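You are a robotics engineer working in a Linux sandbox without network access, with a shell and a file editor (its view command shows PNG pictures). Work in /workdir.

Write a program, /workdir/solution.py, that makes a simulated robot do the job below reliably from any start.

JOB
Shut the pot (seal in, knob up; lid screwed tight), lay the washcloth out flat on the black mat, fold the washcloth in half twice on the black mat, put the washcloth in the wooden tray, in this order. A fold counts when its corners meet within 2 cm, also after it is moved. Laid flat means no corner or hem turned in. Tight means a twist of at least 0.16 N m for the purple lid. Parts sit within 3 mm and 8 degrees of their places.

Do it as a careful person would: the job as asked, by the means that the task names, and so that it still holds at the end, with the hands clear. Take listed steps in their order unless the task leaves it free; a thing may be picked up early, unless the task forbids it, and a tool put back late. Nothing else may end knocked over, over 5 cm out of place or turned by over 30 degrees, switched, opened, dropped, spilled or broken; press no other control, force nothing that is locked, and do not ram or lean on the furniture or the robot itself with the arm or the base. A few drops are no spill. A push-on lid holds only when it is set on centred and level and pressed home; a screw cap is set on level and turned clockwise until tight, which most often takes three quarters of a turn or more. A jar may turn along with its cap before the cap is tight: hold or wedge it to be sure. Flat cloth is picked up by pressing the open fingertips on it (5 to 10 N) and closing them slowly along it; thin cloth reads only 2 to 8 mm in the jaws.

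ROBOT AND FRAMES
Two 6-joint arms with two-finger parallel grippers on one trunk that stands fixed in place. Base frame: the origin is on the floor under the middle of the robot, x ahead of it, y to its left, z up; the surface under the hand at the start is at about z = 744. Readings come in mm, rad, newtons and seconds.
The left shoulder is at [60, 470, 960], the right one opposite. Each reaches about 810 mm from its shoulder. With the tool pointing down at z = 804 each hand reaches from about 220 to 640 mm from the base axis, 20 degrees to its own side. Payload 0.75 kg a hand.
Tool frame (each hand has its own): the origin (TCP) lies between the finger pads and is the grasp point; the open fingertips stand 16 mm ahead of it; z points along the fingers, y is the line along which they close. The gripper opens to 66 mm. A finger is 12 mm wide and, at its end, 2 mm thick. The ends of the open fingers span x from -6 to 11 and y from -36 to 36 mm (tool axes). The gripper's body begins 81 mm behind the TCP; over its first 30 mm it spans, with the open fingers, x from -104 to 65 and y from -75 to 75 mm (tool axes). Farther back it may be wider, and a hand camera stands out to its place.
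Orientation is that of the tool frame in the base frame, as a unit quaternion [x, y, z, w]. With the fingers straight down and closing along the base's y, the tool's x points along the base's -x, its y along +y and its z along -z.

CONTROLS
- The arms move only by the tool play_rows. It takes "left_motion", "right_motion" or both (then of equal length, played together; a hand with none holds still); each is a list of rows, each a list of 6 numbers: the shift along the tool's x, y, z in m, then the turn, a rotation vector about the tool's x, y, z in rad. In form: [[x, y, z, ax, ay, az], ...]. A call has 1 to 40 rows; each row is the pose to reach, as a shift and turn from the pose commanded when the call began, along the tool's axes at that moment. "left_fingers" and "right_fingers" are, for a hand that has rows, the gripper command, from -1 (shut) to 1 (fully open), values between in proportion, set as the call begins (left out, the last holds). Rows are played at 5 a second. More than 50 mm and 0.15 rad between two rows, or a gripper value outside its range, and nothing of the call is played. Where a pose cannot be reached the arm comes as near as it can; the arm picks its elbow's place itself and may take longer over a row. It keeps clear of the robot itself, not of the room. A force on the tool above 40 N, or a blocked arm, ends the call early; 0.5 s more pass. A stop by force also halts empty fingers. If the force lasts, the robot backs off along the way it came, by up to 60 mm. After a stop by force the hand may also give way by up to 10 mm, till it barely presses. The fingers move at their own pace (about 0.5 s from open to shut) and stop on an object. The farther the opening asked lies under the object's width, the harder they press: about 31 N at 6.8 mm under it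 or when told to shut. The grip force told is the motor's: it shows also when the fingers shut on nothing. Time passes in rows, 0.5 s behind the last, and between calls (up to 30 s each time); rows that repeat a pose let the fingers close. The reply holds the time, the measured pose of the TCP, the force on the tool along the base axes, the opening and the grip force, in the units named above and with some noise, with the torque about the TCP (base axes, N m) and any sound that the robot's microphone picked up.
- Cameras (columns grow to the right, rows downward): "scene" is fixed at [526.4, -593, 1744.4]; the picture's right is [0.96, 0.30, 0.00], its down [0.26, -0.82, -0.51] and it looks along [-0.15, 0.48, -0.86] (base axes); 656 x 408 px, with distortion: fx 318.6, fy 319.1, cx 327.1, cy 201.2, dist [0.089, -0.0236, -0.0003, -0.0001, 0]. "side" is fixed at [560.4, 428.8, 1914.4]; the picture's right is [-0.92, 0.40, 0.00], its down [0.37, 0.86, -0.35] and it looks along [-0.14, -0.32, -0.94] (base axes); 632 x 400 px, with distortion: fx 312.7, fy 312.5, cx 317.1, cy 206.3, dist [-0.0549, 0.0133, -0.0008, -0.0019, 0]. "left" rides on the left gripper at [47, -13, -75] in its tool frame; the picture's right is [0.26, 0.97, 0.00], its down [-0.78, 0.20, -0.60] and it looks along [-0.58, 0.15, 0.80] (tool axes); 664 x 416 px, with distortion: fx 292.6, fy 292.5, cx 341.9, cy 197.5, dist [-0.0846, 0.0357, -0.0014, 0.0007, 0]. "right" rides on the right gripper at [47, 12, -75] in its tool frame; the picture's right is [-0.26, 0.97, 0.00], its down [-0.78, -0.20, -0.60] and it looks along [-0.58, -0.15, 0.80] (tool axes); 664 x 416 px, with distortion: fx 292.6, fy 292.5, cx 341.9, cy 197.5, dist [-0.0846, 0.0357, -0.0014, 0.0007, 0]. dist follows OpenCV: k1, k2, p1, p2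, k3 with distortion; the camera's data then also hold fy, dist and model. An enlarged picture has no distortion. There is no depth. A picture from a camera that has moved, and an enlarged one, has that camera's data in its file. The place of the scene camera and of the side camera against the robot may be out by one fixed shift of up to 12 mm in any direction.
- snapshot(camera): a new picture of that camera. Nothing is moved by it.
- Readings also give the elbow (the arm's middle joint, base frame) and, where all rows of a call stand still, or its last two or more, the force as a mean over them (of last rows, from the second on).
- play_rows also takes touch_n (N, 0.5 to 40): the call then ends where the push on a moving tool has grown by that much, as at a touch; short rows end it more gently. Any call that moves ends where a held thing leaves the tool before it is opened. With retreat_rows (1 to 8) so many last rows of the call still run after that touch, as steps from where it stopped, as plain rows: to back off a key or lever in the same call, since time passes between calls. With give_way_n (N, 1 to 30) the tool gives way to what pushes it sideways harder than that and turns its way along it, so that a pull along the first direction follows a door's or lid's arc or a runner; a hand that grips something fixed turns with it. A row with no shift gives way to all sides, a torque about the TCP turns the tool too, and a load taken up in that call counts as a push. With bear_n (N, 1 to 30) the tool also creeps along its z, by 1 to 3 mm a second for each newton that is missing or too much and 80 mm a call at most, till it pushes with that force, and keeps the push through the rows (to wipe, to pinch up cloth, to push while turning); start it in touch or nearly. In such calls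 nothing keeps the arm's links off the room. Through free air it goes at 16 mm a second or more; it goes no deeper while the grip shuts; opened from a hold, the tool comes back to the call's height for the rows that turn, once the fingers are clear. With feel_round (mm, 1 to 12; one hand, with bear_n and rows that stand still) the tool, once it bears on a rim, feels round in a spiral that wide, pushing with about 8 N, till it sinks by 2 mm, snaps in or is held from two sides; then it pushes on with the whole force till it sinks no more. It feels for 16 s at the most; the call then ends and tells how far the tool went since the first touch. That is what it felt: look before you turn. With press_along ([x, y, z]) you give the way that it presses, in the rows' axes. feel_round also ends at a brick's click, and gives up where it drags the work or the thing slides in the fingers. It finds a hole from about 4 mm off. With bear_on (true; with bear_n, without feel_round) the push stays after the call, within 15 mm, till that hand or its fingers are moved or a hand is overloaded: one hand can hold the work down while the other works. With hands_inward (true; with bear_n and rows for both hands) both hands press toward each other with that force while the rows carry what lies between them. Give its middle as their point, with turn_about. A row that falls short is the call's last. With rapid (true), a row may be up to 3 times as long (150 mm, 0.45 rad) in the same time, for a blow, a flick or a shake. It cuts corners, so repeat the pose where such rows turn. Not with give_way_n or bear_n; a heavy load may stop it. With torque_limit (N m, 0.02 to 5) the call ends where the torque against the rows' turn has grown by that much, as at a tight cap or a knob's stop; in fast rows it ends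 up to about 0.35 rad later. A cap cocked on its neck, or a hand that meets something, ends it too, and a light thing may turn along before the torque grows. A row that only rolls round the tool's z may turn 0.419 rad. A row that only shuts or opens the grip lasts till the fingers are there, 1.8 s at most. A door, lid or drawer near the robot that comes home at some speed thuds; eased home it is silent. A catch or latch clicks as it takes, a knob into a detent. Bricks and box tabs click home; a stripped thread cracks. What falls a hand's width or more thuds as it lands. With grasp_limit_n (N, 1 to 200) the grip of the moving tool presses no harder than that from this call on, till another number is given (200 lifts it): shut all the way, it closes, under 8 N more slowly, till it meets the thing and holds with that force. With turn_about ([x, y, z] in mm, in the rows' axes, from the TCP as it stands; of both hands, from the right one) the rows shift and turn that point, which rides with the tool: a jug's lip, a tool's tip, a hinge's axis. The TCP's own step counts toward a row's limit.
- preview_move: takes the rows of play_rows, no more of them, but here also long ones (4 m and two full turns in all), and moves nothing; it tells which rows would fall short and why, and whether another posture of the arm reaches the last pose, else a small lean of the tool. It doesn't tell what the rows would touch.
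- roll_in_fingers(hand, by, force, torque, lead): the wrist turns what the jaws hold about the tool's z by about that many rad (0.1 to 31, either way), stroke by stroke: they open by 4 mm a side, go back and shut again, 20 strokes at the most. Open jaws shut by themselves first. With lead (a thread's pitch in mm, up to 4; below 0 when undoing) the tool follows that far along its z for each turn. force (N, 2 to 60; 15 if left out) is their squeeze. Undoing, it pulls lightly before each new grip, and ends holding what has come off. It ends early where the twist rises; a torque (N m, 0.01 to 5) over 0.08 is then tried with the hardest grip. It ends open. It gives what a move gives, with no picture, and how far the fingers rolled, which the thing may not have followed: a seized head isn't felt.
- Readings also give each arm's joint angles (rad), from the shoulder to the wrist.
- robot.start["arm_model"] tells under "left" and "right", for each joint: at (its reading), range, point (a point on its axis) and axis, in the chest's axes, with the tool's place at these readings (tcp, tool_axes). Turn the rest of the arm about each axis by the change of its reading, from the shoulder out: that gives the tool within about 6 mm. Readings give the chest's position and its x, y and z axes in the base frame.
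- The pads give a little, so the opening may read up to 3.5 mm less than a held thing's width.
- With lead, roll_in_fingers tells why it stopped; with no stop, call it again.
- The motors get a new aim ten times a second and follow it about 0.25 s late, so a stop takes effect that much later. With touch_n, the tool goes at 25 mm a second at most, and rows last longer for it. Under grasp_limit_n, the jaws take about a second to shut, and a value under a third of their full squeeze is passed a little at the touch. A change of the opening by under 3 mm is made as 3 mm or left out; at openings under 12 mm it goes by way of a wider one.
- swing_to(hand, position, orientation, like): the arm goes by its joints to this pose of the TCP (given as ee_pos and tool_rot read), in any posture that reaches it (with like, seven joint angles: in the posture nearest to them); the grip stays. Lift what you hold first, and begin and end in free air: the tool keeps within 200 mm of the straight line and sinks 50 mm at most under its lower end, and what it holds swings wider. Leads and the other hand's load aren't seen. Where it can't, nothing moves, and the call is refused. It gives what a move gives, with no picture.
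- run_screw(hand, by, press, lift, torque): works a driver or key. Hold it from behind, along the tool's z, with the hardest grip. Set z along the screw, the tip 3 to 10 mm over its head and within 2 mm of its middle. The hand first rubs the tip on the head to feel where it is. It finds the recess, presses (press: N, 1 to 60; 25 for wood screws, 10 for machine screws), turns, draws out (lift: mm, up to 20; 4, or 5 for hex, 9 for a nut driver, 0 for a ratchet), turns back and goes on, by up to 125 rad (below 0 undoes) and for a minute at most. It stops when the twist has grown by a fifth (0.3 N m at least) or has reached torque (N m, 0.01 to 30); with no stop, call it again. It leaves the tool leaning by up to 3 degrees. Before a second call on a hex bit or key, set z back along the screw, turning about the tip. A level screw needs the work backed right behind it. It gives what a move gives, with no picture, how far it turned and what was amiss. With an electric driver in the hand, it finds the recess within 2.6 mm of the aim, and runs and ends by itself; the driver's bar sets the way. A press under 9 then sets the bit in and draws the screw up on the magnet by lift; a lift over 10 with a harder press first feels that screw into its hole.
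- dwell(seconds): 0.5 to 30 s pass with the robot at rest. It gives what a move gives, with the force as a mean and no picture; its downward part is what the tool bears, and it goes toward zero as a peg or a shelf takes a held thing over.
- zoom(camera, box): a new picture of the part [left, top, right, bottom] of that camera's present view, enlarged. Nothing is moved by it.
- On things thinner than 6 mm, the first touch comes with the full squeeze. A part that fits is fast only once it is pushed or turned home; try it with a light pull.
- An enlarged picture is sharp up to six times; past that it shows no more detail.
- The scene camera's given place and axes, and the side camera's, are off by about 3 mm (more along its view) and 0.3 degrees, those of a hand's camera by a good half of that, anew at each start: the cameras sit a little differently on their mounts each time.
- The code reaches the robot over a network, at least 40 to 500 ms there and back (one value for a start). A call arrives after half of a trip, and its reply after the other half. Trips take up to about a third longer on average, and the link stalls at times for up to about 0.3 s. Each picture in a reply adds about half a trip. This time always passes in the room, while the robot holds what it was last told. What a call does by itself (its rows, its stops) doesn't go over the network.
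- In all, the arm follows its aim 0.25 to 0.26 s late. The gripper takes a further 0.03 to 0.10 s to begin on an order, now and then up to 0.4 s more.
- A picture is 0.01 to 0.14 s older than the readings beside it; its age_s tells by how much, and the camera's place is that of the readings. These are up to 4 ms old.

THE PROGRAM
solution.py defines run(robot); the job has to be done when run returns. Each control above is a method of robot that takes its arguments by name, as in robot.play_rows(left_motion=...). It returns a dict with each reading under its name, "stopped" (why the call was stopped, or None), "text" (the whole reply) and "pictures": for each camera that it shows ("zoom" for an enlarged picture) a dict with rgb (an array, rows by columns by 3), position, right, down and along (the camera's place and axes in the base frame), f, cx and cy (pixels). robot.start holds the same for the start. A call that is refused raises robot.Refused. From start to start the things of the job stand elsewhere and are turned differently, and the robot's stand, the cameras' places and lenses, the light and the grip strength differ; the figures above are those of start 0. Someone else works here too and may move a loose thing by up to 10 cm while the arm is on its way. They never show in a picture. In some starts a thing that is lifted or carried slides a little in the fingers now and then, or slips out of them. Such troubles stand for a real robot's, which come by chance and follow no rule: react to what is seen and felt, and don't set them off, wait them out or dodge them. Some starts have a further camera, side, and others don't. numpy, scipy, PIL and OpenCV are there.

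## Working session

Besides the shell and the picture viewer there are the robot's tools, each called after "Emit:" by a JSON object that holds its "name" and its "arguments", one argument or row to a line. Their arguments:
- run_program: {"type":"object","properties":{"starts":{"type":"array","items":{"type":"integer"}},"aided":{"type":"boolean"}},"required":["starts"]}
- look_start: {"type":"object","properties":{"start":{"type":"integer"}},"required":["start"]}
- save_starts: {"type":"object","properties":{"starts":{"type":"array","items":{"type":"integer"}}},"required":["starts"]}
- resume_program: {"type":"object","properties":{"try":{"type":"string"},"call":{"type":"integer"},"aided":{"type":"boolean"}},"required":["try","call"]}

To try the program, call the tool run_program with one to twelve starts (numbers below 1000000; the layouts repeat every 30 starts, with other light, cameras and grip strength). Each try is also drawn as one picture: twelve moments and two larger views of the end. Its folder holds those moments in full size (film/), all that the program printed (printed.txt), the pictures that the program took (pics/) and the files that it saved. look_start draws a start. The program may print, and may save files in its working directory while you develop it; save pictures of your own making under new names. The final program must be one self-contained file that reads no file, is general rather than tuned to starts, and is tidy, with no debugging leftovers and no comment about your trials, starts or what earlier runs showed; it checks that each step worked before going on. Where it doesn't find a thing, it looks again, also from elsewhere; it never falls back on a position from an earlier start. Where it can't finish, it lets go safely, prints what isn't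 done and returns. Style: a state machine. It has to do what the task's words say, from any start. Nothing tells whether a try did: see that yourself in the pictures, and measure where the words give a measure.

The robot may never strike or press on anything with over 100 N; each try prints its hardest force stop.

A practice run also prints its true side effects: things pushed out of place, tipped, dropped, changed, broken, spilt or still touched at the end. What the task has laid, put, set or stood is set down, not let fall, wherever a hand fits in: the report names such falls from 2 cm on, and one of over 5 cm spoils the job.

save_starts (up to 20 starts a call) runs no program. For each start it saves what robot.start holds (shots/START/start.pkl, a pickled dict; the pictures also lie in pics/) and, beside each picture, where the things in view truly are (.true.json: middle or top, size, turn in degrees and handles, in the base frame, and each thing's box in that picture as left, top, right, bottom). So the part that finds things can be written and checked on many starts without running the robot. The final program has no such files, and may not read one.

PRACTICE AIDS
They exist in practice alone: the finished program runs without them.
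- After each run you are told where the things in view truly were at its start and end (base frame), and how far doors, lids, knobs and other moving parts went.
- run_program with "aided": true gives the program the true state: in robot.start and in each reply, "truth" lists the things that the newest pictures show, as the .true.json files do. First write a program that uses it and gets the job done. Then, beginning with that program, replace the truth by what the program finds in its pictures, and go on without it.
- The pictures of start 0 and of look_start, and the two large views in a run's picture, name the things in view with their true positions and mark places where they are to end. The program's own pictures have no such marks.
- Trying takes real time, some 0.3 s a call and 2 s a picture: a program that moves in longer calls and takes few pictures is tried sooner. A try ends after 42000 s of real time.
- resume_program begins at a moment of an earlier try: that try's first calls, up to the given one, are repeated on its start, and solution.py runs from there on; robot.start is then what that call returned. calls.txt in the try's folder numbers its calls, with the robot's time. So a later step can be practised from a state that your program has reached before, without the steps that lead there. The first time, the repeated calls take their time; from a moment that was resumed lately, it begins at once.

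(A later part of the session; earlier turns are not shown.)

```bash
cd /workdir && cat src/70_hand.py && cat src/60_clothview.py
```

```text
def stance(nip, z, yaw, lean=(0.0, 0.0)):
    """Where a hand's nip is, over the mat; which way its camera looks; which way and how far its fingers lean."""
    return np.r_[nip[:2], z, yaw, lean]


def stance_pose(at, nip):
    axes = tool_axes(at[3], length(at[4:]), bearing(at[4:]))
    return Pose(at[:3] + MAT_Z * UP - axes @ nip, axes)


class Pinch:
    """A planned pinch. A scoop has one fingertip on the cloth and the other beside its edge, which it slips under."""

    def __init__(self, landing, opening, inward, draw=(0.0, 0.0), press=6.0):
        """The hand presses on its fingertips and draws them along; while they shut, it moves inwards by follow."""
        self.stance, self.opening, self.inward, self.press, self.follow = landing, opening, inward, press, 0.0
        self.draw = at_height(draw, 0.0)
        self.nip = lowest_nip(landing[4:] @ heading(landing[3]))

    @property
    def pose(self):
        return stance_pose(self.stance, self.nip)


class Hand:
    """An arm that pinches and carries cloth, led by stances."""

    # The inner fingertip lands this far inside the hem: any deeper, and the hem is pinched double and stays creased.
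    SCOOP_DEPTH, SCOOP_MARGIN, SCOOP_DRAW = 19.0, 6.5, 7.0
    TIP_DEPTH, FULL_DEPTH = 16.0, 24.5
    # Between fingertips any closer together, the cloth is too stiff to buckle.
    RIDGE_OPENING = 44.0

    def __init__(self, arm):
        self.arm = arm
        self.stance = None
        self.pinch = None
        self.nip = lowest_nip(0.0)

    @property
    def place(self):
        pose = self.arm.pose
        return pose.p + pose.R @ self.nip

    @property
    def holds(self):
        return self.pinch is not None and self.arm.opening > 0.15

    def pose(self, at):
        """The stance's pose, turned back, leaning out or back and at last drawn in as reach demands."""
        azimuth = self.arm.azimuth(at)
        at, outward = np.r_[at[:3], np.clip(at[3], azimuth - 2.65, azimuth + 2.65), at[4:]], heading(azimuth)
        for drawn in np.arange(0, 200, 8):
            for lean in sorted(np.arange(-0.6, 1.55 - at[4:] @ outward, 0.03), key=abs):
                pose = stance_pose(at + np.r_[-drawn * outward, 0, 0, lean * outward], self.nip)
                if self.arm.reaches(pose, self.arm.STRETCH - 5):
                    return pose
        raise Trouble(f"the {self.arm.name} hand cannot carry the cloth there")

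    def level_stance(self, place, z, yaws, freedom, pitch=0.0, roll=np.zeros(2)):
        """The stance with both fingertips level at place but for roll, near this pitch and one of these yaws.

        None if it is out of reach."""
        choices = []
        for yaw in yaws:
            yaw = self.arm.azimuth(place) + wrap(yaw - self.arm.azimuth(place))
            for change in np.arange(-freedom, freedom + 0.01, 0.1):
                for tilt in sorted(np.arange(-0.6, 0.9, 0.05), key=lambda tilt: abs(tilt - pitch - 0.01)):
                    side = across(heading(yaw + change))
                    choice = stance(place, z, yaw + change, tilt * heading(yaw + change) + (roll @ side) * side)
                    if self.arm.reaches(stance_pose(choice, lowest_nip(tilt)).shifted(-8 * UP), self.arm.STRETCH + 15):
                        cost = tilt ** 2 + 2 * change ** 2 + 0.02 * abs(yaw - self.arm.azimuth(place))
                        choices.append((cost, len(choices), choice))
                        break
        return min(choices)[2] if choices else None

    def plan_scoop(self, spot, floor, ways=(-1, 1), depth=SCOOP_DEPTH, layers=1, pitch=0.0, margin=SCOOP_MARGIN):
        """Shuts across this spot of the cloth's outline, with the outer fingertip rolled down to the floor.

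        On a fold the inner fingertip is kept where it landed, or it would drag the top layer along."""
        opening, inward, thickness = depth + margin, spot.inward, layers * CLOTH_THICKNESS
        middle = spot.place + (depth - opening / 2) * inward
        yaws = [bearing(inward) + way * np.pi / 2 for way in ways]
        landing = self.level_stance(middle, floor + 0.5 + thickness / 2, yaws, 0.4, pitch, thickness / opening * inward)
        if landing is None:
            return None
        inner = across(heading(landing[3]))
        inner *= np.sign(inner @ inward)
        return Pinch(landing, opening, inward, (self.SCOOP_DRAW if layers <= 1 else opening / 2) * inner)

    def plan_ridge(self, spot):
        """Shuts along the rim, just inside this spot, so that the cloth rises in a ridge."""
        landing = self.level_stance(spot.place + 12 * spot.inward, CLOTH_THICKNESS, [bearing(spot.inward)], 0.1)
        return None if landing is None else Pinch(landing, self.RIDGE_OPENING, spot.inward)

    def plan_stroke(self, place, z, draw, press):
        """Presses the nearly shut fingertips on the cloth and draws them along, broadside on."""
        landing = self.level_stance(place, z, [bearing(draw) + way * np.pi / 2 for way in (-1, 1)], 0.4)
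        return None if landing is None else Pinch(landing, 0.0, -unit(draw), draw, press)


class Hem:
    """A hem that both hands hold by its scooped corners.

    Its axis is the bearing from the right hand to the left. A hand's flip tells how far the cloth has swung
    over under it: SAME_FACE as it was scooped, HANGING, or TURNED_OVER."""

    SAME_FACE, HANGING, TURNED_OVER = -1.0, 0.0, 1.0

    def __init__(self, corners, ways):
        """ways: for each hand, which way this hem ran from its corner when that was scooped."""
        self.width = CLOTH_SIDE
        self.sides, self.yaws, self.twists = {}, {}, {}
        for hand, way in ways.items():
            corner, pinch = corners[hand], hand.pinch
            side = self.sides[hand] = np.sign(across(way) @ corner.inward)
            self.width -= max((pinch.stance[:2] - corner.place) @ way, 8.0)
            self.yaws[hand] = pinch.stance[3] - bearing(pinch.inward) + side * np.pi / 2
            self.twists[hand] = side * np.clip(np.arcsin(np.clip(way @ pinch.inward, -1, 1)), 0.0, 1.1)

    def stances(self, middle, z, axis, flips=HANGING):
        found = {}
        for hand, twist in self.twists.items():
            hanging = wrap(self.yaws[hand] + axis + (hand.arm.side + 1) * np.pi / 2)
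            flip = flips[hand] if isinstance(flips, dict) else flips
            found[hand] = stance(middle + hand.arm.side * self.width / 2 * heading(axis), z, hanging + flip * twist)
        return found

    def trailing(self):
        """The flips with which the cloth lies to the right of the axis."""
        return {hand: self.SAME_FACE if side == hand.arm.side else self.TURNED_OVER
                for hand, side in self.sides.items()}


class Hands:
    """What both hands do with cloth."""

    GRIP, LOOSE = 30.0, 26.0

    def __init__(self, rig):
        self.rig = rig
        self.left, self.right = self.both = Hand(rig.left), Hand(rig.right)

    def hover(self, pinches):
        """Brings each open hand over the place of its pinch, a little back so that its camera sees that."""
        if None in pinches.values():
            raise Trouble("the cloth is out of reach")
        paths = {}
        for hand, pinch in pinches.items():
            back = at_height(-20 * heading(pinch.stance[3]), 10.0) - 62 * pinch.pose.R[:, 2]
            above = within_reach(hand.arm, pinch.pose.shifted(back))
            paths[hand.arm] = [halfway(hand.arm, hand.arm.pose, above), above]
        if self.rig.move(paths, openings={arm: FULL_OPENING for arm in paths}, rest=2):
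            raise Trouble("the hand did not get to the cloth")

    def land(self, pinches):
        """Presses the open fingertips down for each hand's pinch, all at once."""
        if None in pinches.values():
            raise Trouble("the cloth is out of reach")
        approach, landing = {}, {}
        for hand, pinch in pinches.items():
            arm, goal = hand.arm, pinch.pose
            pressed = arm.pushing(goal, -pinch.press * UP)
            above = goal.shifted(10 * UP - 22 * goal.R[:, 2])
            approach[arm] = [halfway(arm, arm.pose, above), above] + [arm.pushing(goal, pull * UP) for pull in (12, 5)]
            landing[arm] = [arm.pushing(goal, 2 * UP), goal, pressed, pressed.shifted(pinch.draw)]
        if (self.rig.move(approach, openings={hand.arm: pinch.opening for hand, pinch in pinches.items()}, rest=1)
                or self.rig.move(landing, speed=30, rest=1, touching=True)):
            raise Trouble("the hand did not get to the cloth")

    def stroke(self, strokes):
        """Lands the fingertips, draws them along and lifts them; strokes that are out of reach are left out."""
        if None in strokes.values():
            return
        self.hover(strokes)
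        self.land(strokes)
        for hand, s in strokes.items(): log("  stroked", hand.arm.name, s.stance[:3], "by", hand.place - MAT_Z * UP - s.stance[:3], hand.arm.force)  # DEV
        self.lift(strokes)

    def lift(self, hands):
        self.rig.move({hand.arm: within_reach(hand.arm, hand.arm.pose.shifted(40 * UP)) for hand in hands}, speed=80)

    def pinch(self, pinches):
        """Lands the fingertips and shuts them."""
        self.land(pinches)
        for hand, pinch in pinches.items():
            hand.pinch, hand.nip = pinch, pinch.nip
            log("  landed", hand.arm.name, pinch.stance[:3], "off", hand.place - pinch.stance[:3] - MAT_Z * UP, "yaw", np.degrees(pinch.stance[3]), "lean", np.degrees(pinch.stance[4:]), "roll", np.degrees(hand.arm.pose.R[:2, 2] @ pinch.inward), hand.arm.force)  # DEV
        if any(pinch.follow for pinch in pinches.values()):
            goals = {hand.arm: hand.arm.aim.shifted(at_height(pinch.follow * pinch.inward, 0.0))
                     for hand, pinch in pinches.items()}
            self.rig.move(goals, speed=30, rest=3, touching=True,
                          openings=dict.fromkeys(goals, 0), grasp_limit_n=self.GRIP)
        else:
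            self.rig.shut([hand.arm for hand in pinches], self.GRIP)
        for hand, pinch in pinches.items():
            hand.stance = np.r_[hand.place - MAT_Z * UP, pinch.stance[3:]]
            log("  shut", hand.arm.name, hand.arm.opening, "moved", hand.stance[:3] - pinch.stance[:3], "roll", np.degrees(hand.arm.pose.R[:2, 2] @ pinch.inward), hand.arm.force)  # DEV
        peek(self.rig, [hand.arm for hand in pinches])  # DEV

    def carry(self, stops, speed=150.0, rest=1):
        """Leads the hands, in step, through the stops; each stop gives their stances."""
        hands = list(stops[0])
        goals = {hand.arm: [] for hand in hands}
        for stop in stops:
            changes = np.array([stop[hand] - hand.stance for hand in hands])
            steps = int(max(np.abs(changes[:, :3]).max() / 60, np.abs(changes[:, 3:]).max() / 0.4)) + 1
            for hand in hands:
                goals[hand.arm] += [hand.pose(s) for s in np.linspace(hand.stance, stop[hand], steps + 1)[1:]]
                hand.stance = stop[hand]
        stopped = self.rig.move(goals, speed=speed, rest=rest, openings=dict.fromkeys(goals, 0), grasp_limit_n=200)
        for hand in hands: log("  carried", hand.arm.name, hand.arm.opening, hand.place - MAT_Z * UP, "off", hand.place - hand.stance[:3] - MAT_Z * UP, "yaw", np.degrees(hand.stance[3]), "tilt", np.degrees(tilt_of(hand.arm.pose.R)))  # DEV
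        if stopped or not all(hand.holds for hand in hands):
            raise Trouble("the cloth slipped or the hand was stopped")

    def raised(self, hands, z):
        return {hand: np.r_[hand.stance[:2], z, hand.stance[3:]] for hand in hands}

    def release(self, hands, opening=32.0):
        """Opens the fingers and lifts them off the cloth; then opens them wide, so that no fold stays wedged."""
        arms = [hand.arm for hand in hands]
        self.rig.still(arms, 2, {arm: opening for arm in arms})
        for hand in hands:
            hand.pinch = None
        for rise, width in ((16, opening), (45, FULL_OPENING)):
            self.rig.move({arm: within_reach(arm, arm.pose.shifted(rise * UP)) for arm in arms},
                          speed=80, openings=dict.fromkeys(arms, width))

    def lay_corners(self, hands, outward, z):
        """Lets the scooped corners go and brushes each over at this height, across the fingers and outwards."""
        self.rig.still([hand.arm for hand in hands], 2, {hand.arm: self.LOOSE for hand in hands})
        paths = {}
        for hand in hands:
            hand.pinch = None
            way = across(heading(hand.stance[3]))
            way *= np.sign(way @ outward)
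            low = z + abs(hand.arm.pose.R[2, 1]) * self.LOOSE / 2
            paths[hand.arm] = [hand.pose(np.r_[hand.stance[:2] + distance * way, height, hand.stance[3:]])
                               for distance, height in ((4, low), (20, low), (24, low + 60))]
        self.rig.move(paths, speed=70)

    def slip_under(self, hand, holder, end, width):
        """Takes both layers at the open corner of a folded end, whose other corner the holder has scooped.

        A fingertip only rides over a lower layer that lies flat. So the holder raises the hem, and the leaning hand
        puts one finger under it and follows it to the corner. While the fingers shut, that one backs off and draws
        the lower layer out again. end has its origin at the holder's corner."""
        arm, roll, wide, entry, last = hand.arm, 0.55, 52.0, 55.0, width - 25

        def under(along, depth=19.0, z=2.0, opening=wide):
            """The lower fingertip is this deep under the hem."""
            return stance(end.place([along, -depth - opening / 2 * np.cos(roll)]),
                          z + (opening / 2 + 2) * np.sin(roll), end.yaw, -roll * end.axes[1])

        hand.nip = lowest_nip(0.0)
        self.carry([{holder: stance(holder.stance, 62, holder.stance[3], [0.3, 0.75] @ end.axes)}], 80)
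        holder.stance = self.raised([holder], 20)[holder]
        way_in = [hand.pose(at) for at in (under(last, -60, 55), under(entry + 10, -35, 12), under(entry, -8))]
        to_corner = {arm: hand.pose(under(last)), holder.arm: holder.pose(holder.stance)}
        if (self.rig.move({arm: way_in}, speed=120, rest=1, openings={arm: wide})
                or self.rig.move({arm: hand.pose(under(entry))}, speed=40, rest=1)
                or self.rig.move(to_corner, speed=50, rest=1)):
            raise Trouble("the finger did not get under the cloth")
        for depth, opening in ((14, wide * 2 / 3), (9, wide / 3)):
            hand.stance = under(last, depth, opening=opening)
            self.rig.move({arm: hand.pose(hand.stance)}, openings={arm: opening}, rest=1)
        self.rig.shut([arm], self.GRIP)
        hand.pinch = Pinch(hand.stance, wide, -end.axes[1])
        log("  shut", arm.name, arm.opening, "off", hand.place - MAT_Z * UP - hand.stance[:3])  # DEV
        peek(self.rig, [arm])  # DEV

    def slip_out(self, hand, outward):
        """Opens the leaning hand a little and draws its lower finger out from under the hem."""
< truncated lines 274-305 >
...ands up, and from which on it is turned in.
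RAISED_TIP, TURNED_TIP = 20.0, 25.0


def yellowness(colour):
    return -0.5 * colour[..., 0] + 2 * colour[..., 1]


def cloth_masks(colour, step):
    """Where a plan shows cloth, and where it shows the cloth's white stripes."""
    blue, green, light = np.nan_to_num(colour).transpose(2, 0, 1)
    yellow = np.uint8((yellowness(colour) > 0.62) & (green > 0.11) & (light > -1.25))
    yellow = cv2.morphologyEx(yellow, cv2.MORPH_OPEN, disc(2 / step))
    total, weight = (cv2.GaussianBlur(np.float32(image), (0, 0), 6 / step) for image in (light * yellow, yellow))
    shaded = (np.abs(blue + 0.53) < 0.1) & (green > -0.02) & (light > total / (weight + 1e-6) - 0.3)
    white = ((light > -0.05) & (blue < -0.2) & ~is_wood(colour)) | shaded
    white &= cv2.dilate(yellow, disc(12 / step)) > 0
    cloth = cv2.morphologyEx(yellow | white, cv2.MORPH_CLOSE, disc(7 / step))
    return cv2.morphologyEx(cloth, cv2.MORPH_OPEN, disc(2 / step)) > 0, (cloth > 0) & (yellow == 0)


def fit_line(points):
    """A point on the line, its direction from the first point to the last, and the largest miss."""
    middle = points.mean(axis=0)
    direction = np.linalg.svd(points - middle)[2][0]
    direction = direction * np.sign(direction @ (points[-1] - points[0]) + 1e-9)
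    return middle, direction, np.abs((points - middle) @ across(direction)).max()


def crossing(a, along_a, b, along_b):
    return a + along_a * ((b - a) @ across(along_b)) / (along_a @ across(along_b) + 1e-9)


class Spot:
    """A place on a straight stretch of the cloth's rim, and the way into the cloth from there."""

    def __init__(self, place, inward):
        self.place, self.inward = place, inward

    @staticmethod
    def between(first, second):
        """The middle of the side that runs anticlockwise from one corner to the other."""
        return Spot((first.place + second.place) / 2, across(unit(second.place - first.place)))

    def seen_in(self, view):
        """This spot, shifted in or out to where the rim lies in another view; None if that is not there."""
        offsets = view.outline[view.clear] - self.place
        depths = (offsets @ self.inward)[np.abs(offsets @ across(self.inward)) < 45]
        depths = depths[np.abs(depths) < 22]
        return Spot(self.place + np.median(depths) * self.inward, self.inward) if len(depths) > 8 else None


class Edge(Spot):
    """A place on the cloth's outline."""

    def __init__(self, view, index):
        super().__init__(view.along(index, 0), across(unit(view.along(index, 16) - view.along(index, -16))))

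    def seen_in(self, view):
        """The same edge in another view; None if it is not there."""
        distances = np.linalg.norm(view.outline - self.place, axis=1)
        edges = (Edge(view, index) for index in np.argsort(distances) if view.clear[index] and distances[index] < 22)
        return next((edge for edge in edges if edge.inward @ self.inward > 0.7), None)


class Corner:
    """A sharp bend of the cloth's outline.

    Its score tells how much it is like a flat corner of the hem, striped which leg the stripes run along,
    and gap how much of its tip is missing."""

    def __init__(self, view, index, span=np.arange(6, 35, 2)):
        lines = [fit_line(view.along(index, way * span)) for way in (1, -1)]
        self.view, self.index = view, index
        self.legs = np.array([line[1] for line in lines])
        self.angle = np.arccos(np.clip(self.legs[0] @ self.legs[1], -1, 1))
        self.inward = unit(self.legs.sum(axis=0))
        self.place = crossing(*lines[0][:2], *lines[1][:2])
        self.gap = float(np.linalg.norm(view.outline - self.place, axis=1).min())
        if self.gap > 25:
            self.place, self.gap = view.outline[index], 25.0
        self.hems = [view.straight_run(index, way) for way in (1, -1)]
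        square = abs(self.angle - np.pi / 2) < 0.35 and max(line[2] for line in lines) < 4
        patterns = [self.pattern(view, *legs) for legs in (self.legs, self.legs[::-1])]
        self.score = max(patterns) if square else 0.0
        self.striped = int(np.argmax(patterns))

    def seen_in(self, view):
        """The nearest corner like this one in another view, a true one if there is any; None if the cloth is gone."""
        for corners in (view.true_corners, view.corners):
            near = [c for c in corners if length(c.place - self.place) < 32 and c.inward @ self.inward > 0.6]
            if near:
                return min(near, key=lambda corner: length(corner.place - self.place))
        return self if np.linalg.norm(view.outline - self.place, axis=1).min() < 12 else None

    @property
    def tip(self):
        """The spot to scoop it by, across its very end."""
        return Spot(self.place + (self.gap - 6) * (6 < self.gap < 25) * self.inward, self.inward)

    def leg_along(self, way):
        return int(np.argmax(self.legs @ way))

    def beside(self, leg, distance=22.0):
        """The spot on one of its hems, this far from the tip."""
        normal = across(self.legs[leg])
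        return Spot(self.place + distance * self.legs[leg], normal * np.sign(normal @ self.inward))

    def pattern(self, view, along, other):
        """The share of a stripe along one hem that is white, less the share of white beside it."""
        def white(offsets):
            places = self.place + np.arange(6, 43, 4)[:, None, None] * along + np.array(offsets)[:, None] * other
            return view.at(view.stripes, places).mean()

        return max(white(stripe + np.array([-2, 0, 2])) - 2 * white(stripe + np.array([-21, -17, -13, 13, 17]))
                   for stripe in FIRST_STRIPE + np.array([-3, 0, 3]))


class SheetCorner(Corner):
    """The corner that lies farthest in a direction, from the hems' course beside it."""

    def __init__(self, view, direction):
        super().__init__(view, int(np.argmax(view.outline @ direction)), np.arange(16, 71, 2))

    def seen_in(self, view):
        """This corner, shifted to where its hems lie in another view; None if the cloth is gone."""
        offsets, normals, misses = view.outline[view.clear] - self.place, across(self.legs), []
        for leg, normal in zip(self.legs, normals):
            beside = (offsets @ normal)[(np.abs(offsets @ leg - 32) < 16) & (np.abs(offsets @ normal) < 14)]
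            if len(beside) < 5:
                return self if np.linalg.norm(view.outline - self.place, axis=1).min() < 15 else None
            misses.append(np.median(beside))
        shifted = copy(self)
        shifted.place = self.place + np.linalg.lstsq(normals, misses, rcond=0.3)[0]
        return shifted


class ClothView:
    """The cloth as pictures show it from above: what all of them have as cloth at height z."""

    def __init__(self, plan, pictures, z=CLOTH_Z):
        self.plan = plan
        quiet, _DEV['nodump'] = _DEV.get('nodump'), True  # DEV
        self.parts = [ClothView(plan, [picture], z) for picture in pictures] if len(pictures) > 1 else []
        _DEV['nodump'] = quiet  # DEV
        seen = np.array([plan.draw(picture, z, picture.hidden) < 0.5 for picture in pictures])
        masks, stripes = np.swapaxes([cloth_masks(plan.draw(picture, z), plan.step) for picture in pictures], 0, 1)
        self.stripes = ((stripes & seen).sum(axis=0) / np.maximum(seen.sum(axis=0), 1)).astype(np.float32)
        self.unseen = cv2.dilate((~seen.any(axis=0)).astype(np.float32), disc(4 / plan.step))
        mask = (masks & seen).any(axis=0) & (masks | ~seen).all(axis=0)
        contours = cv2.findContours(mask.astype(np.uint8), cv2.RETR_EXTERNAL, cv2.CHAIN_APPROX_NONE)[0]
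        contour = max(contours, key=cv2.contourArea, default=None)
        self.area = 0.0 if contour is None else cv2.contourArea(contour) * plan.step ** 2
        self.found = self.area > 1200
        self.corners = []
        if self.found:
            self.mask = cv2.drawContours(np.zeros(plan.shape, np.uint8), [contour], -1, 1, -1) > 0
            self.middle = plan.xy[self.mask].mean(axis=0)
            self.trace(plan.place(contour[:, 0]))
            self.corners = [Corner(self, index) for index in self.bends()]
        if not quiet: dump_view(self, pictures, seen, z)  # DEV

    def trace(self, points):
        """The outline, a point every 2 mm, anticlockwise."""
        if (across(points - self.middle) * (np.roll(points, -1, axis=0) - points)).sum() < 0:
            points = points[::-1]
        points = np.mean([np.roll(points, k, axis=0) for k in range(-1, 2)], axis=0)
        run = np.r_[0, np.cumsum(np.linalg.norm(np.diff(points, axis=0, append=points[:1]), axis=1))]
        marks = np.arange(0, run[-1], 2.0)
        self.outline = np.column_stack([np.interp(marks, run[:-1], c, period=run[-1]) for c in points.T])
        self.clear = self.at(self.unseen, self.outline[None])[0] < 0.5

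    def at(self, image, places):
        cells = self.plan.cell(places).astype(np.float32)
        return cv2.remap(image, cells[..., 0], cells[..., 1], cv2.INTER_LINEAR, borderMode=cv2.BORDER_REPLICATE)

    def along(self, index, distance):
        return self.outline[(index + np.round(np.asarray(distance) / 2).astype(int)) % len(self.outline)]

    def bends(self):
        """Where the outline is in clear view and turns outwards most sharply."""
        ahead = unit(np.roll(self.outline, -10, axis=0) - self.outline)
        behind = unit(self.outline - np.roll(self.outline, 10, axis=0))
        bend = np.arctan2((across(behind) * ahead).sum(axis=1), (behind * ahead).sum(axis=1))
        near = range(-10, 11)
        sharpest = bend >= np.max([np.roll(bend, k) for k in near], axis=0)
        return np.flatnonzero(sharpest & (bend > 0.8) & np.all([np.roll(self.clear, k) for k in near], axis=0))

    def straight_run(self, index, way):
        """How far the outline runs on from a corner without a kink."""
        for distance in range(24, int(CLOTH_SIDE), 6):
            first, last = (self.along(index, way * np.array([start, start + 16])) for start in (8, distance))
            if (unit(first[1] - first[0]) @ unit(last[1] - last[0]) < 0.9
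                    or not self.clear[(index + way * (distance + 16) // 2) % len(self.clear)]):
                break
        return distance + 6

    def bluntness(self, place, inward):
        """How broad the corner at place is 5 mm behind its very end, in the picture that shows it sharpest."""
        widths = []
        for part in (part for part in self.parts if part.found):
            distances = np.linalg.norm(part.outline - place, axis=1)
            if distances.min() < 20 and part.clear[distances < 20].all():
                near = part.outline[distances < 40]
                widths.append(np.ptp((near @ across(inward))[near @ inward < (near @ inward).min() + 5]))
        return min(widths, default=0.0)

    def top_tip(self, corner):
        """The tip of a folded cloth's top layer, from where its first stripe ends. corner's axes point outwards."""
        run, found = np.arange(-90.0, 35.0), []
        for (along, out), nearest in zip((corner.axes, corner.axes[::-1]), (-6, 24)):
            for slope in np.arange(-0.42, 0.43, 0.03):
                way, side = unit(along + slope * out), unit(out - slope * along)
                lines = corner.centre + np.arange(nearest - 68, nearest)[:, None, None] * side + run[:, None] * way
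                white = self.at(self.stripes, lines)
                shares = np.convolve(white[:, run < -25].mean(axis=1), np.bartlett(13), "same")
                best = np.argmax(shares)
                end = lines[best, np.argmax(np.cumsum(white[best] - 0.6))]
                found.append((shares[best], end + (FIRST_STRIPE - 4) * side))
        return max(found, key=lambda tip: tip[0])[1]

    @property
    def true_corners(self):
        """The corners of the hem that show in this view or in one of its pictures, the clearest first."""
        found = []
        for corner in sorted(chain(self.corners, *(part.corners for part in self.parts)), key=lambda c: -c.score):
            if corner.score > TRUE_CORNER and all(length(corner.place - other.place) > 20 for other in found):
                found.append(corner)
        return found

    def likely_corners(self, direction):
        """All that may be a corner: true corners, other bends, and the outline's far end in this direction."""
        return self.true_corners + self.corners + [SheetCorner(self, direction)]


class Sheet:
    """The outline taken as a four-sided sheet: its corners anticlockwise from the far left, its sides and its fill."""

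    def __init__(self, view):
        angle = wrap(np.radians(cv2.minAreaRect(view.outline.astype(np.float32))[2]), np.pi / 2)
        self.corners = [SheetCorner(view, heading(angle + (2 * k + 1) * np.pi / 4)) for k in range(4)]
        self.far_left, self.near_left, self.near_right, self.far_right = self.corners
        self.places = np.array([corner.place for corner in self.corners])
        self.middle, self.turn = self.places.mean(axis=0), angle
        self.sides = np.linalg.norm(self.places - np.roll(self.places, -1, axis=0), axis=1)
        self.fill = view.area / max(cv2.contourArea(self.places.astype(np.float32)), 1.0)
        self.gaps = np.array([corner.gap for corner in self.corners])
        self.shown, self.share = view.clear.mean(), view.area / CLOTH_SIDE ** 2
        self.bluntness = {corner: view.bluntness(corner.place, unit(self.middle - corner.place))
                          for corner in self.corners}
        log("sheet", self.middle, "sides", self.sides, "fill %.3f" % self.fill, "gaps", self.gaps, "share %.3f" % self.share, "blunt", np.array(list(self.bluntness.values())).round(), "turn", np.degrees(angle))  # DEV

    def measures(self, depth, width, under, over, gap):
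        """Whether it is a full rectangle of this depth and width, give or take."""
        misses = self.sides - [depth, width, depth, width]
        return bool(((-under < misses) & (misses < over) & (self.gaps < gap)).all()
                    and 0.93 < self.fill < 1.05 and self.shown > 0.85)


def hanging_length(picture, tip):
    """How far the cloth hangs down from tip; 0 if it does not."""
    step = 2.0
    sideways = at_height(across(unit((tip - picture.pose.p)[:2])), 0.0)
    drops, offsets = np.arange(0, tip[2] - MAT_Z, step), np.arange(-200, 201, step)
    pixels = picture.project(tip - drops[:, None, None] * UP + offsets[:, None] * sideways)
    cloth = cloth_masks(picture.sample(pixels), step)[0]
    labels = cv2.connectedComponents(cloth.astype(np.uint8))[1]
    below = labels[(drops > 20) & (drops < 120)][:, np.abs(offsets) < 50]
    dump('hang', picture.sample(pixels, picture.rgb.astype(np.float32)) * (0.6 + 0.4 * cloth[..., None]))  # DEV
    if (below > 0).mean() < 0.15:
        return 0.0
    return float(drops[(labels == np.bincount(below[below > 0]).argmax()).any(axis=1)].max())
```

```bash
cd /workdir && cat src/dev.py && cat mk build && grep -n "mark_hidden" -A32 src/30_arm.py | head -90
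```

```text
import pickle, time, io, traceback, gzip  # DEV
np.set_printoptions(precision=1, suppress=True, linewidth=220)  # DEV
_DEV = dict(calls=0, t=0.0, truth={}, f=None, quiet=False, t0=time.time())  # DEV
TRUTH = _DEV['truth']  # DEV
def log(*a):  # DEV
    if _DEV['quiet']: print(*a); return  # DEV
    if _DEV['f'] is None: _DEV['f'] = open('log.txt', 'w')  # DEV
    a = [round(float(x), 2) if isinstance(x, (float, np.floating)) else x for x in a]  # DEV
    print('[%d %.0fs]' % (_DEV['calls'], _DEV['t']), *a, file=_DEV['f'], flush=True)  # DEV
def note_reply(control, args, r):  # DEV
    _DEV['reply'] = r; _DEV['calls'] += 1; _DEV['t'] = r.get('time', _DEV['t'])  # DEV
    for t in r.get('truth') or []: TRUTH[t['name']] = t  # DEV
    if r.get('stopped'): log('   stopped:', r['stopped'])  # DEV
    extra = {k: v for k, v in r.items() if not (k in ('stopped', 'text', 'time', 'truth', 'pictures', 'taken', 'arm_model', 'stops so far') or k.startswith(('left_', 'right_', 'chest')) or 'joints allow' in k or 'of its own' in k)}  # DEV
    if extra: log('   told:', extra)  # DEV
def note_picture(camera, p):  # DEV
    d = {k: v for k, v in vars(p).items() if k not in ('rgb', 'colour', 'hidden')}  # DEV
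    d = {k: (v.p, v.R) if isinstance(v, Pose) else v for k, v in d.items()}  # DEV
    p.number = _DEV['calls']  # DEV
    _DEV.setdefault('pics', {})[_DEV['calls']] = dict(d, camera=camera, truth=dict(TRUTH), rgb=cv2.imencode('.jpg', p.rgb, [cv2.IMWRITE_JPEG_QUALITY, 93])[1] if _DEV.get('keep') else None, hidden=cv2.imencode('.png', (p.hidden > .5).astype(np.uint8))[1] if _DEV.get('keep') else None)  # DEV
def keep(name, value):  # DEV
    pickle.dump(value, open(name + '.pkl', 'wb'))  # DEV
def dump(name, rgb):  # DEV
    if not _DEV['quiet']: cv2.imwrite('d%03d_%s.jpg' % (_DEV['calls'], name), np.nan_to_num(rgb).astype(np.uint8)[..., ::-1])  # DEV
def finish_dev():  # DEV
    keep('pics', _DEV.get('pics', {})); keep('lags', _DEV.get('lags', [])); log('real seconds', time.time() - _DEV['t0'])  # DEV
def checkpoint(name, thing):  # DEV
    import copyreg  # DEV
    class P(pickle.Pickler):  # DEV
        def persistent_id(self, o):  # DEV
            if o is _DEV.get('robot'): return 'robot'  # DEV
            if isinstance(o, type) and globals().get(o.__name__) is o and o.__module__ == Pose.__module__: return o.__name__  # DEV
    f = gzip.open('ck_%s.pkl' % name, 'wb', 1); P(f).dump((thing, _DEV['calls'], dict(TRUTH))); f.close(); log('checkpoint', name)  # DEV
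def restore(path):  # DEV
    class U(pickle.Unpickler):  # DEV
        def persistent_load(self, i): return _DEV.get('robot') if i == 'robot' else globals()[i]  # DEV
    thing, _DEV['calls'], t = U(gzip.open(path, 'rb')).load(); TRUTH.update(t)  # DEV
    return thing  # DEV
def dump_view(v, pictures, seen, z):  # DEV
    plan = v.plan; ims = [np.nan_to_num(plan.draw(p, z, p.rgb.astype(np.float32))) * (0.4 + 0.6 * s[..., None]) for p, s in zip(pictures, seen)]  # DEV
    ims = [np.ascontiguousarray(i.astype(np.uint8)) for i in ims]  # DEV
    if v.found:  # DEV
        for im in ims:  # DEV
            cv2.polylines(im, [plan.cell(v.outline).round().astype(np.int32)], True, (255, 0, 0), 1)  # DEV
            for c in v.corners + v.true_corners:  # DEV
                q = plan.cell(c.place).astype(int).tolist(); cv2.circle(im, q, 4, (0, 255, 0) if c.score > .45 else (255, 0, 255), 1)  # DEV
                cv2.putText(im, '%.1f' % c.score, (q[0] + 5, q[1]), 0, .35, (255, 255, 255))  # DEV
        x = plan.cell(v.outline); a = np.maximum(x.min(0).astype(int) - 30, 0); b = x.max(0).astype(int) + 30  # DEV
        ims = [i[a[1]:b[1], a[0]:b[0]] for i in ims]  # DEV
        log('view area %.2f' % (v.area / 90000), [(c.place.round().astype(int).tolist(), int(np.degrees(c.angle)), round(float(c.score), 1), c.hems) for c in v.true_corners])  # DEV
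    v.image = np.hstack(ims); dump('view', v.image)  # DEV
def dump_round(part, picture, foot):  # DEV
    im = picture.rgb.copy()  # DEV
    for r, h in part.circles:  # DEV
        for q in picture.project(foot + r * part.RING + h * UP)[::2]: cv2.circle(im, tuple(q.round().astype(int).tolist()), 1, (0, 255, 0), -1)  # DEV
    _DEV['round'] = im; dump(part.name.replace(' ', '_'), im)  # DEV
def note_lag(arm, lag, end, path, bad):  # DEV
    e = np.linalg.lstsq(arm.jacobian(arm.reading), arm.reading.twist_to(end), rcond=None)[0]  # DEV
    _DEV.setdefault('lags', []).append(dict(n=_DEV['calls'], arm=arm.name, old=arm.lag, new=lag, e=e, rows=len(path), rest=sum(p is path[-1] for p in path) - 1, bad=bool(bad) or bool(arm.strain.any()), p=arm.reading.p, q=_DEV['reply'].get(arm.name + '_joint angles')))  # DEV
PARAMS = {}; F = dict()  # DEV
def fail_once(what):  # DEV
    if what in PARAMS.get('fail_once', ()) and what not in _DEV: _DEV[what] = True; return True  # DEV
class Halt(Exception): pass  # DEV
def true_corners(rig): return np.array(TRUTH['washcloth']['own_corners']) + rig.off  # DEV
def note_mat(rig, mat): rig.off = np.r_[mat.centre - TRUTH['black mat']['top'][:2], 0] if 'black mat' in TRUTH else np.zeros(3); log('mat', mat.centre, np.degrees(mat.yaw), 'off', rig.off)  # DEV
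def corner_error(rig, p):  # DEV
    if 'washcloth' not in TRUTH: return None  # DEV
    d = p - true_corners(rig)[:, :2]; return d[np.argmin(np.linalg.norm(d, axis=1))]  # DEV
def hang_truth(rig, tip):  # DEV
    if 'washcloth' in TRUTH: c = true_corners(rig); return 'true', round(tip[2] - c[:, 2].min()), 'held at', np.sort(np.linalg.norm(c - tip, axis=1)).round()  # DEV
def log_cloth(rig, look=False):  # DEV
    if 'washcloth' not in TRUTH: return  # DEV
    if look: show_hands(rig, 'end', 90)  # DEV
    c = true_corners(rig); t = TRUTH['washcloth']; d = np.linalg.norm(c[:, None] - c, axis=2)  # DEV
    line = ('cloth', (c - [0, 0, MAT_Z]).round(0).astype(int).tolist(), 'open', t['lies_open'], 'top', t['top_z'] - MAT_Z, 'pairs %.0f all %.0f' % (min(max(d[0, 1], d[2, 3]), max(d[0, 3], d[1, 2])), d.max()))  # DEV
    if line != _DEV.get('line'): log(*line)  # DEV
    _DEV['line'] = line  # DEV
def show_hands(rig, name, half):  # DEV
    if not PARAMS.get('peek'): return  # DEV
    box = np.array([a.pose.tip + [x * half, y * half * .5, z] for a in rig.arms for x in (-1, 1) for y in (-1, 1) for z in (MAT_Z - a.pose.tip[2], 0)])  # DEV
    dump(name, rig.look_at('scene', box).rgb)  # DEV
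def peek(rig, arms):  # DEV
    if not PARAMS.get('peek'): return  # DEV
    ims = []  # DEV
    for a in arms:  # DEV
        box = np.array([a.pose.tip + a.pose.R @ [x * 20, y * 32, 0] for x in (-1, 1) for y in (-1, 1)]); ims.append(cv2.resize(rig.look_at(a.name, box).rgb, (332, 208)))  # DEV
    dump('peek', np.hstack(ims)); log_cloth(rig)  # DEV
def rel(rig, what):  # DEV
    if 'washcloth' not in TRUTH or not PARAMS.get('peek'): return  # DEV
    rig.look('scene', [300, 180, 360, 220]); c = true_corners(rig) - [0, 0, MAT_Z]  # DEV
    if not hasattr(rig, 'order') or what == 'flat':  # DEV
        if what != 'flat': return  # DEV
        m = c.mean(0); rig.order = [int(np.argmax((c - m)[:, :2] @ d)) for d in ([1, -1], [-1, -1], [-1, 1], [1, 1])]  # DEV
    c = c[rig.order]; r = lambda v: str(v.round().astype(int).tolist()).replace(' ', ''); d = np.linalg.norm(c[:, None] - c, axis=2)  # DEV
    if what == 'flat' or d[0, 1] < 80: log('REL', what, *(rig.order if what == 'flat' else ()), 'BR', r(c[0]), 'TR-BR', r(c[1] - c[0]), 'BL', r(c[3]), 'TL-BL', r(c[2] - c[3]), *(('BL-BR', r(c[3] - c[0]), 'ALL %.1f' % d.max(), 'xy %.1f' % np.linalg.norm(c[:, None, :2] - c[:, :2], axis=2).max()) if d.max() < 100 else ()))  # DEV
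def shots(rig, name, places, half=45):  # DEV
    if not PARAMS.get('peek'): return  # DEV
    boxes = [np.array([[p[0] + a * half, p[1] + b * half, z] for a in (-1, 1) for b in (-1, 1) for z in (744, 770)]) for p in places]  # DEV
    dump(name, np.hstack([cv2.resize(rig.look_at('scene', box).rgb[:, 120:540], (250, 247)) for box in boxes]))  # DEV
def corner_shots(cloth, cameras, z):  # DEV
    rig = cloth.rig; c = cloth.sheet.far_left; box = at_height(Plan(c.place + 45 * c.inward, 70, 10).xy.reshape(-1, 2), z)  # DEV
    ps = [rig.look_at(camera, box) for camera in cameras]; log('CORNER', [p.number for p in ps], c.place, z)  # DEV
def enter_state(job, state):  # DEV
    log('STATE', state, job.entered[state] + 1)  # DEV
    if state in ('look_into_pot', 'press_seal', 'centre_seal', 'set_lid_on', 'turn_lid') or (state == 'find_cloth' and not job.entered[state]):  # DEV
        for n in ('body butter pot', 'white seal', 'purple lid'):  # DEV
            if n in TRUTH: t = TRUTH[n]; log('  T', n[-4:], t.get('centre'), 'yaw', t.get('yaw'), 'tilt', t.get('tilt'), t.get('foot_top_z'))  # DEV
    if state in PARAMS.get('halt_at', ()) and _DEV.get('begun') or _DEV['t'] - _DEV['t_first'] > PARAMS.get('halt_time', 1e9): raise Halt(state)  # DEV
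    _DEV['begun'] = True  # DEV
    if PARAMS.get('checkpoints') and state not in ('survey', 'look_into_pot', 'press_seal', 'judge_cloth', 'look_into_tray', 'turn_lid'): ck(job, state)  # DEV
def ck(job, state):  # DEV
    r = job.rig.call('dwell', seconds=0.5); name = '%03d_%s' % (_DEV['calls'], state); checkpoint(name, (job, state))  # DEV
    open('ck.idx', 'a').write(repr((name, r['time'], list(r['left_ee_pos']) + list(r['right_ee_pos']))) + '\n')  # DEV
def note_trouble(job, state, trouble):  # DEV
    log('TROUBLE', state, trouble)  # DEV
    if PARAMS.get('peek'): dump('trouble', job.rig.look('scene').rgb); log_cloth(job.rig)  # DEV
    if state in PARAMS.get('halt_trouble', ()): raise Halt(state)  # DEV
def skip_pot(job):  # DEV
    job.cloth = ClothWork(job.rig, job.pot.mat, np.array(TRUTH['body butter pot']['centre']) + job.rig.off); return 'find_cloth'  # DEV
def variant():  # DEV
    import glob, os  # DEV
    Q = eval(open('/workdir/queue.txt').read())  # DEV
    n = len(set(os.path.basename(d)[:3] for d in glob.glob('/workdir/runs/*') if os.path.basename(d)[:3] >= Q[0] and os.path.exists(d + '/log.txt') and os.path.realpath(d) != os.path.realpath('.')))  # DEV
    log('VAR', n, Q[1 + n]); return Q[1 + n]  # DEV
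def dev_run(robot):  # DEV
    import glob, os  # DEV
    _DEV['robot'] = robot; _DEV['keep'] = PARAMS.get('keep', True); s = robot.start; _DEV['t_first'] = s.get('time', 0)  # DEV
    try:  # DEV
        if s.get('time', 0) < 1:  # DEV
            note_reply('start', {}, s); _DEV['calls'] = 0; job, state = Job(robot), 'survey'  # DEV
        else:  # DEV
            here = np.r_[s['left_ee_pos'], s['right_ee_pos']]  # DEV
            found = [(abs(t - s['time']) + np.abs(here - p).max(), os.path.dirname(f) + '/ck_%s.pkl' % n) for f in glob.glob('/workdir/runs/*/ck.idx') for n, t, p in map(eval, open(f))]  # DEV
            job, state = restore(PARAMS.get('ck') or min(found)[1]); _DEV['t'] = s['time']; log('resumed', min(found))  # DEV
            if PARAMS.get('ck'):  # DEV
                for a in job.rig.arms: a.read(s); a.strain = np.zeros(6)  # DEV
        if job.cloth is not None: job.cloth.leeway = getattr(job.cloth, 'leeway', 0)  # DEV
        if PARAMS.get('queue'): PARAMS.update(variant())  # DEV
        for k, v in PARAMS.items():  # DEV
            if k in F: F[k] = v  # DEV
            if '.' in k: setattr(globals()[k.split('.')[0]], k.split('.')[1], v)  # DEV
        if 'experiment' in globals(): return experiment(job)  # DEV
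        job.run(PARAMS.get('state', state)); log('END steps', job.steps_done)  # DEV
    except Halt as h: log('HALT', h)  # DEV
    except Exception: log(traceback.format_exc()); print('EXC')  # DEV
    finally: finish_dev()  # DEV
#!/bin/bash
# dev build: mk 'key=value, ...' [extra files]
cd /workdir; P="$1"; shift
(cat src/10_geometry.py src/dev.py src/[2-9]*.py "$@"; echo "PARAMS.update(dict($P))  # DEV") > solution.py; python3 -m py_compile solution.py
#!/bin/bash
# final build
cd /workdir; cat src/[1-9]*.py | grep -v '# DEV$' > solution.py; python3 -m py_compile solution.py; wc -l solution.py
293:        self.mark_hidden(camera, picture)
294-        note_picture(camera, picture)  # DEV
295-        return picture
296-
297:    def mark_hidden(self, camera, picture):
298-        """Marks the pixels in which the robot itself shows."""
299-        picture.hidden = np.zeros(picture.rgb.shape[:2], np.float32)
300-        for arm in self.arms:
301-            if arm.name != camera:
302-                for centre, radius in arm.balls():
303-                    depth = (centre - picture.pose.p) @ picture.pose.R[:, 2]
304-                    if depth > radius:
305-                        pixel = picture.project(centre).astype(int).tolist()
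306-                        cv2.circle(picture.hidden, pixel, int(picture.focal[0] * radius / depth), 1.0, -1)
307-            elif arm.fingers is not None and arm.opening > FULL_OPENING / 2:
308-                pixels = np.indices(picture.size).T
309-                whole = self.first[camera].project(picture.pose.p + picture.rays(pixels), picture.pose)
310-                picture.hidden = np.fmax(picture.hidden, picture.sample(whole, arm.fingers))
311-
312-    def look_at(self, camera, points):
313-        """The part of a camera's view that holds these points, enlarged."""
314-        first = self.first[camera]
315-        if camera in self.fixed:
316-            pose = self.fixed[camera]
317-        else:
318-            pose = getattr(self, camera).pose @ getattr(self, camera).true_mount()
319-        pixels = np.clip(first.project(points, pose), 0, first.size)
320-        low, high = pixels.min(axis=0), pixels.max(axis=0)
321-        if (high - low).min() < 12:
322-            return self.look(camera)
323-        return self.look(camera, np.r_[low, high])
324-
325-
```

```bash
cd /workdir && cat tools/st11.py | head -30; for r in 224 234 235 236 237 238 239 240 241 242; do python3 tools/st11.py $r; done 2>&1 | cut -c1-220
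```

```text
import glob,re,sys,numpy as np
a=np.array([[np.cos(.25),np.sin(.25),0],[-np.sin(.25),np.cos(.25),0],[0,0,1]])
num=lambda s: np.array([float(x) for x in s.split()])
F=lambda v:','.join('%4.1f'%x for x in v)
def parse(l): return {k:np.array(eval(x),float) for k,x in re.findall(r' (BR|BL|TR-BR|TL-BL|BL-BR) (\[[^]]*\])',l)}
out=[]
for r in sys.argv[1:]:
  for f in sorted(glob.glob('runs/%s_*/log.txt'%r)):
    v=None
    for l in open(f):
        if 'REL pulled' in l: v=parse(l)
        if v and 'BL-BR' in v:
            m=re.search(r'close look right \[(.*?)\] \[(.*?)\]',l)
            if m: edge=num(m[1])+num(m[2])
            m=re.search(r'landed right \[(.*?)\] off \[(.*?)\].*roll (\S+) \[(.*?)\]',l)
            if m: off=a@num(m[2]); roll=m[3]; force=a@num(m[4])
            m=re.search(r'shut right (\S+) moved \[(.*?)\]',l)
            if m:
                out.append((float(m[1]),' '.join((f[5:-8].replace('start',''),'o',m[1],'B %3.0f'%(a@v['BL-BR'])[1],'t %3.0f'%(a@v['TR-BR'])[1],'BR-edge %.0f'%(a[1,:2]@(v['BR'][:2]-edge)),'landed',F(off[1:]),'moved',F((a@num(m[2]))[1:]),'roll',roll,'F',F(force[1:]))))); v=None
for _,l in sorted(out): print(l)
224_159 o 2.0 B  11 t  17 BR-edge 135 landed  3.8, 1.2 moved  9.0, 1.4 roll 6.42 F -9.5,13.0
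224_156 o 3.2 B  21 t  20 BR-edge 128 landed  3.4, 2.8 moved 13.0, 5.0 roll 6.29 F -10.3,12.6
224_157 o 3.8 B   5 t   6 BR-edge 141 landed  6.2, 1.2 moved 14.6, 1.9 roll 6.32 F -7.1, 8.9
224_163 o 4.0 B  24 t  15 BR-edge 131 landed  4.0, 3.4 moved 16.0, 4.0 roll 6.53 F -8.8,12.1
224_155 o 4.1 B  10 t  13 BR-edge 135 landed  9.2, 2.9 moved 12.3, 6.6 roll 6.65 F -8.2, 7.0
224_162 o 4.2 B  15 t  20 BR-edge 126 landed  6.1, 3.4 moved 12.3, 5.7 roll 6.48 F -8.8,11.9
224_153 o 4.3 B   6 t   9 BR-edge 130 landed  4.4, 1.8 moved  6.5, 2.9 roll 6.33 F -9.6,12.3
224_158 o 4.5 B  18 t   5 BR-edge 132 landed  5.7, 0.9 moved 10.3, 4.1 roll 6.31 F -7.7, 7.8
224_164 o 4.5 B  14 t  12 BR-edge 135 landed  4.2,-0.1 moved 11.6, 1.8 roll 6.45 F -8.2,10.0
224_154 o 4.9 B  16 t   4 BR-edge 131 landed  2.5, 1.1 moved 10.6, 2.6 roll 6.35 F -10.5,13.6
224_160 o 5.8 B  25 t   8 BR-edge 128 landed  4.0, 1.6 moved 11.1, 3.6 roll 6.4 F -6.1,10.6
234_191 o 1.6 B  15 t   5 BR-edge 139 landed  4.3, 0.0 moved 11.8, 0.5 roll 6.49 F -6.4, 7.2
234_191 o 1.9 B  18 t  16 BR-edge 134 landed  2.8,-0.1 moved 10.7, 0.3 roll 6.38 F -8.7,10.5
234_175 o 2.1 B  20 t   7 BR-edge 131 landed  5.7, 3.4 moved 11.6, 4.7 roll 6.89 F -7.4, 8.7
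234_170 o 3.8 B  21 t  16 BR-edge 136 landed  2.8, 2.7 moved 11.2, 4.5 roll 6.51 F -10.7,15.5
234_168 o 3.9 B   9 t  16 BR-edge 139 landed  2.5, 0.9 moved 11.3, 3.2 roll 6.27 F -8.4,12.0
234_168 o 3.9 B  43 t  19 BR-edge 117 landed  5.1, 1.1 moved 13.9, 1.6 roll 6.51 F -9.5,13.4
234_174 o 4.1 B  21 t  20 BR-edge 137 landed  2.5, 2.1 moved 10.4, 3.8 roll 6.41 F -8.0,11.7
234_165 o 4.4 B  16 t   9 BR-edge 139 landed  4.0, 0.7 moved 11.4, 2.8 roll 6.6 F -7.2, 8.4
234_166 o 4.9 B   2 t  -2 BR-edge 140 landed  3.9, 0.4 moved 11.0, 3.3 roll 6.47 F -6.1, 7.5
234_169 o 4.9 B  15 t  17 BR-edge 135 landed  6.1, 1.0 moved 14.6, 1.8 roll 6.36 F -4.4, 6.3
234_167 o 5.7 B  23 t  15 BR-edge 134 landed  2.4, 0.7 moved 12.0, 1.5 roll 6.44 F -10.8,13.1
234_171 o 6.3 B  25 t  13 BR-edge 132 landed  3.8, 1.1 moved 14.9, 3.6 roll 6.58 F -8.0,10.8
235_175 o 2.7 B  20 t   6 BR-edge 130 landed  5.8, 3.5 moved 15.2, 6.9 roll 7.16 F -8.2,12.5
236_191 o 4.7 B  17 t  15 BR-edge 133 landed  5.4, 0.0 moved 10.9, 1.1 roll 6.3 F -8.3, 9.0
237_175 o 2.1 B  19 t   6 BR-edge 131 landed  6.3, 3.4 moved 12.5, 4.6 roll 7.33 F -7.0,10.5
238_191 o 4.8 B  18 t  12 BR-edge 133 landed  3.2,-0.1 moved 10.2, 1.3 roll 6.26 F -7.8, 9.9
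239_175 o 3.6 B  17 t   6 BR-edge 131 landed  5.4, 3.4 moved 12.1, 5.6 roll 6.69 F -5.6,11.7
240_191 o 5.0 B  13 t  11 BR-edge 135 landed  1.8, 0.0 moved 10.2, 0.6 roll 6.43 F -9.9,11.4
241_175 o 3.9 B  20 t   7 BR-edge 130 landed  7.6, 3.7 moved 14.8, 5.0 roll 7.39 F -5.7,11.8
242_191 o 4.5 B  17 t  15 BR-edge 133 landed  3.1, 0.0 moved 10.2, 0.7 roll 6.36 F -9.6,12.0
```

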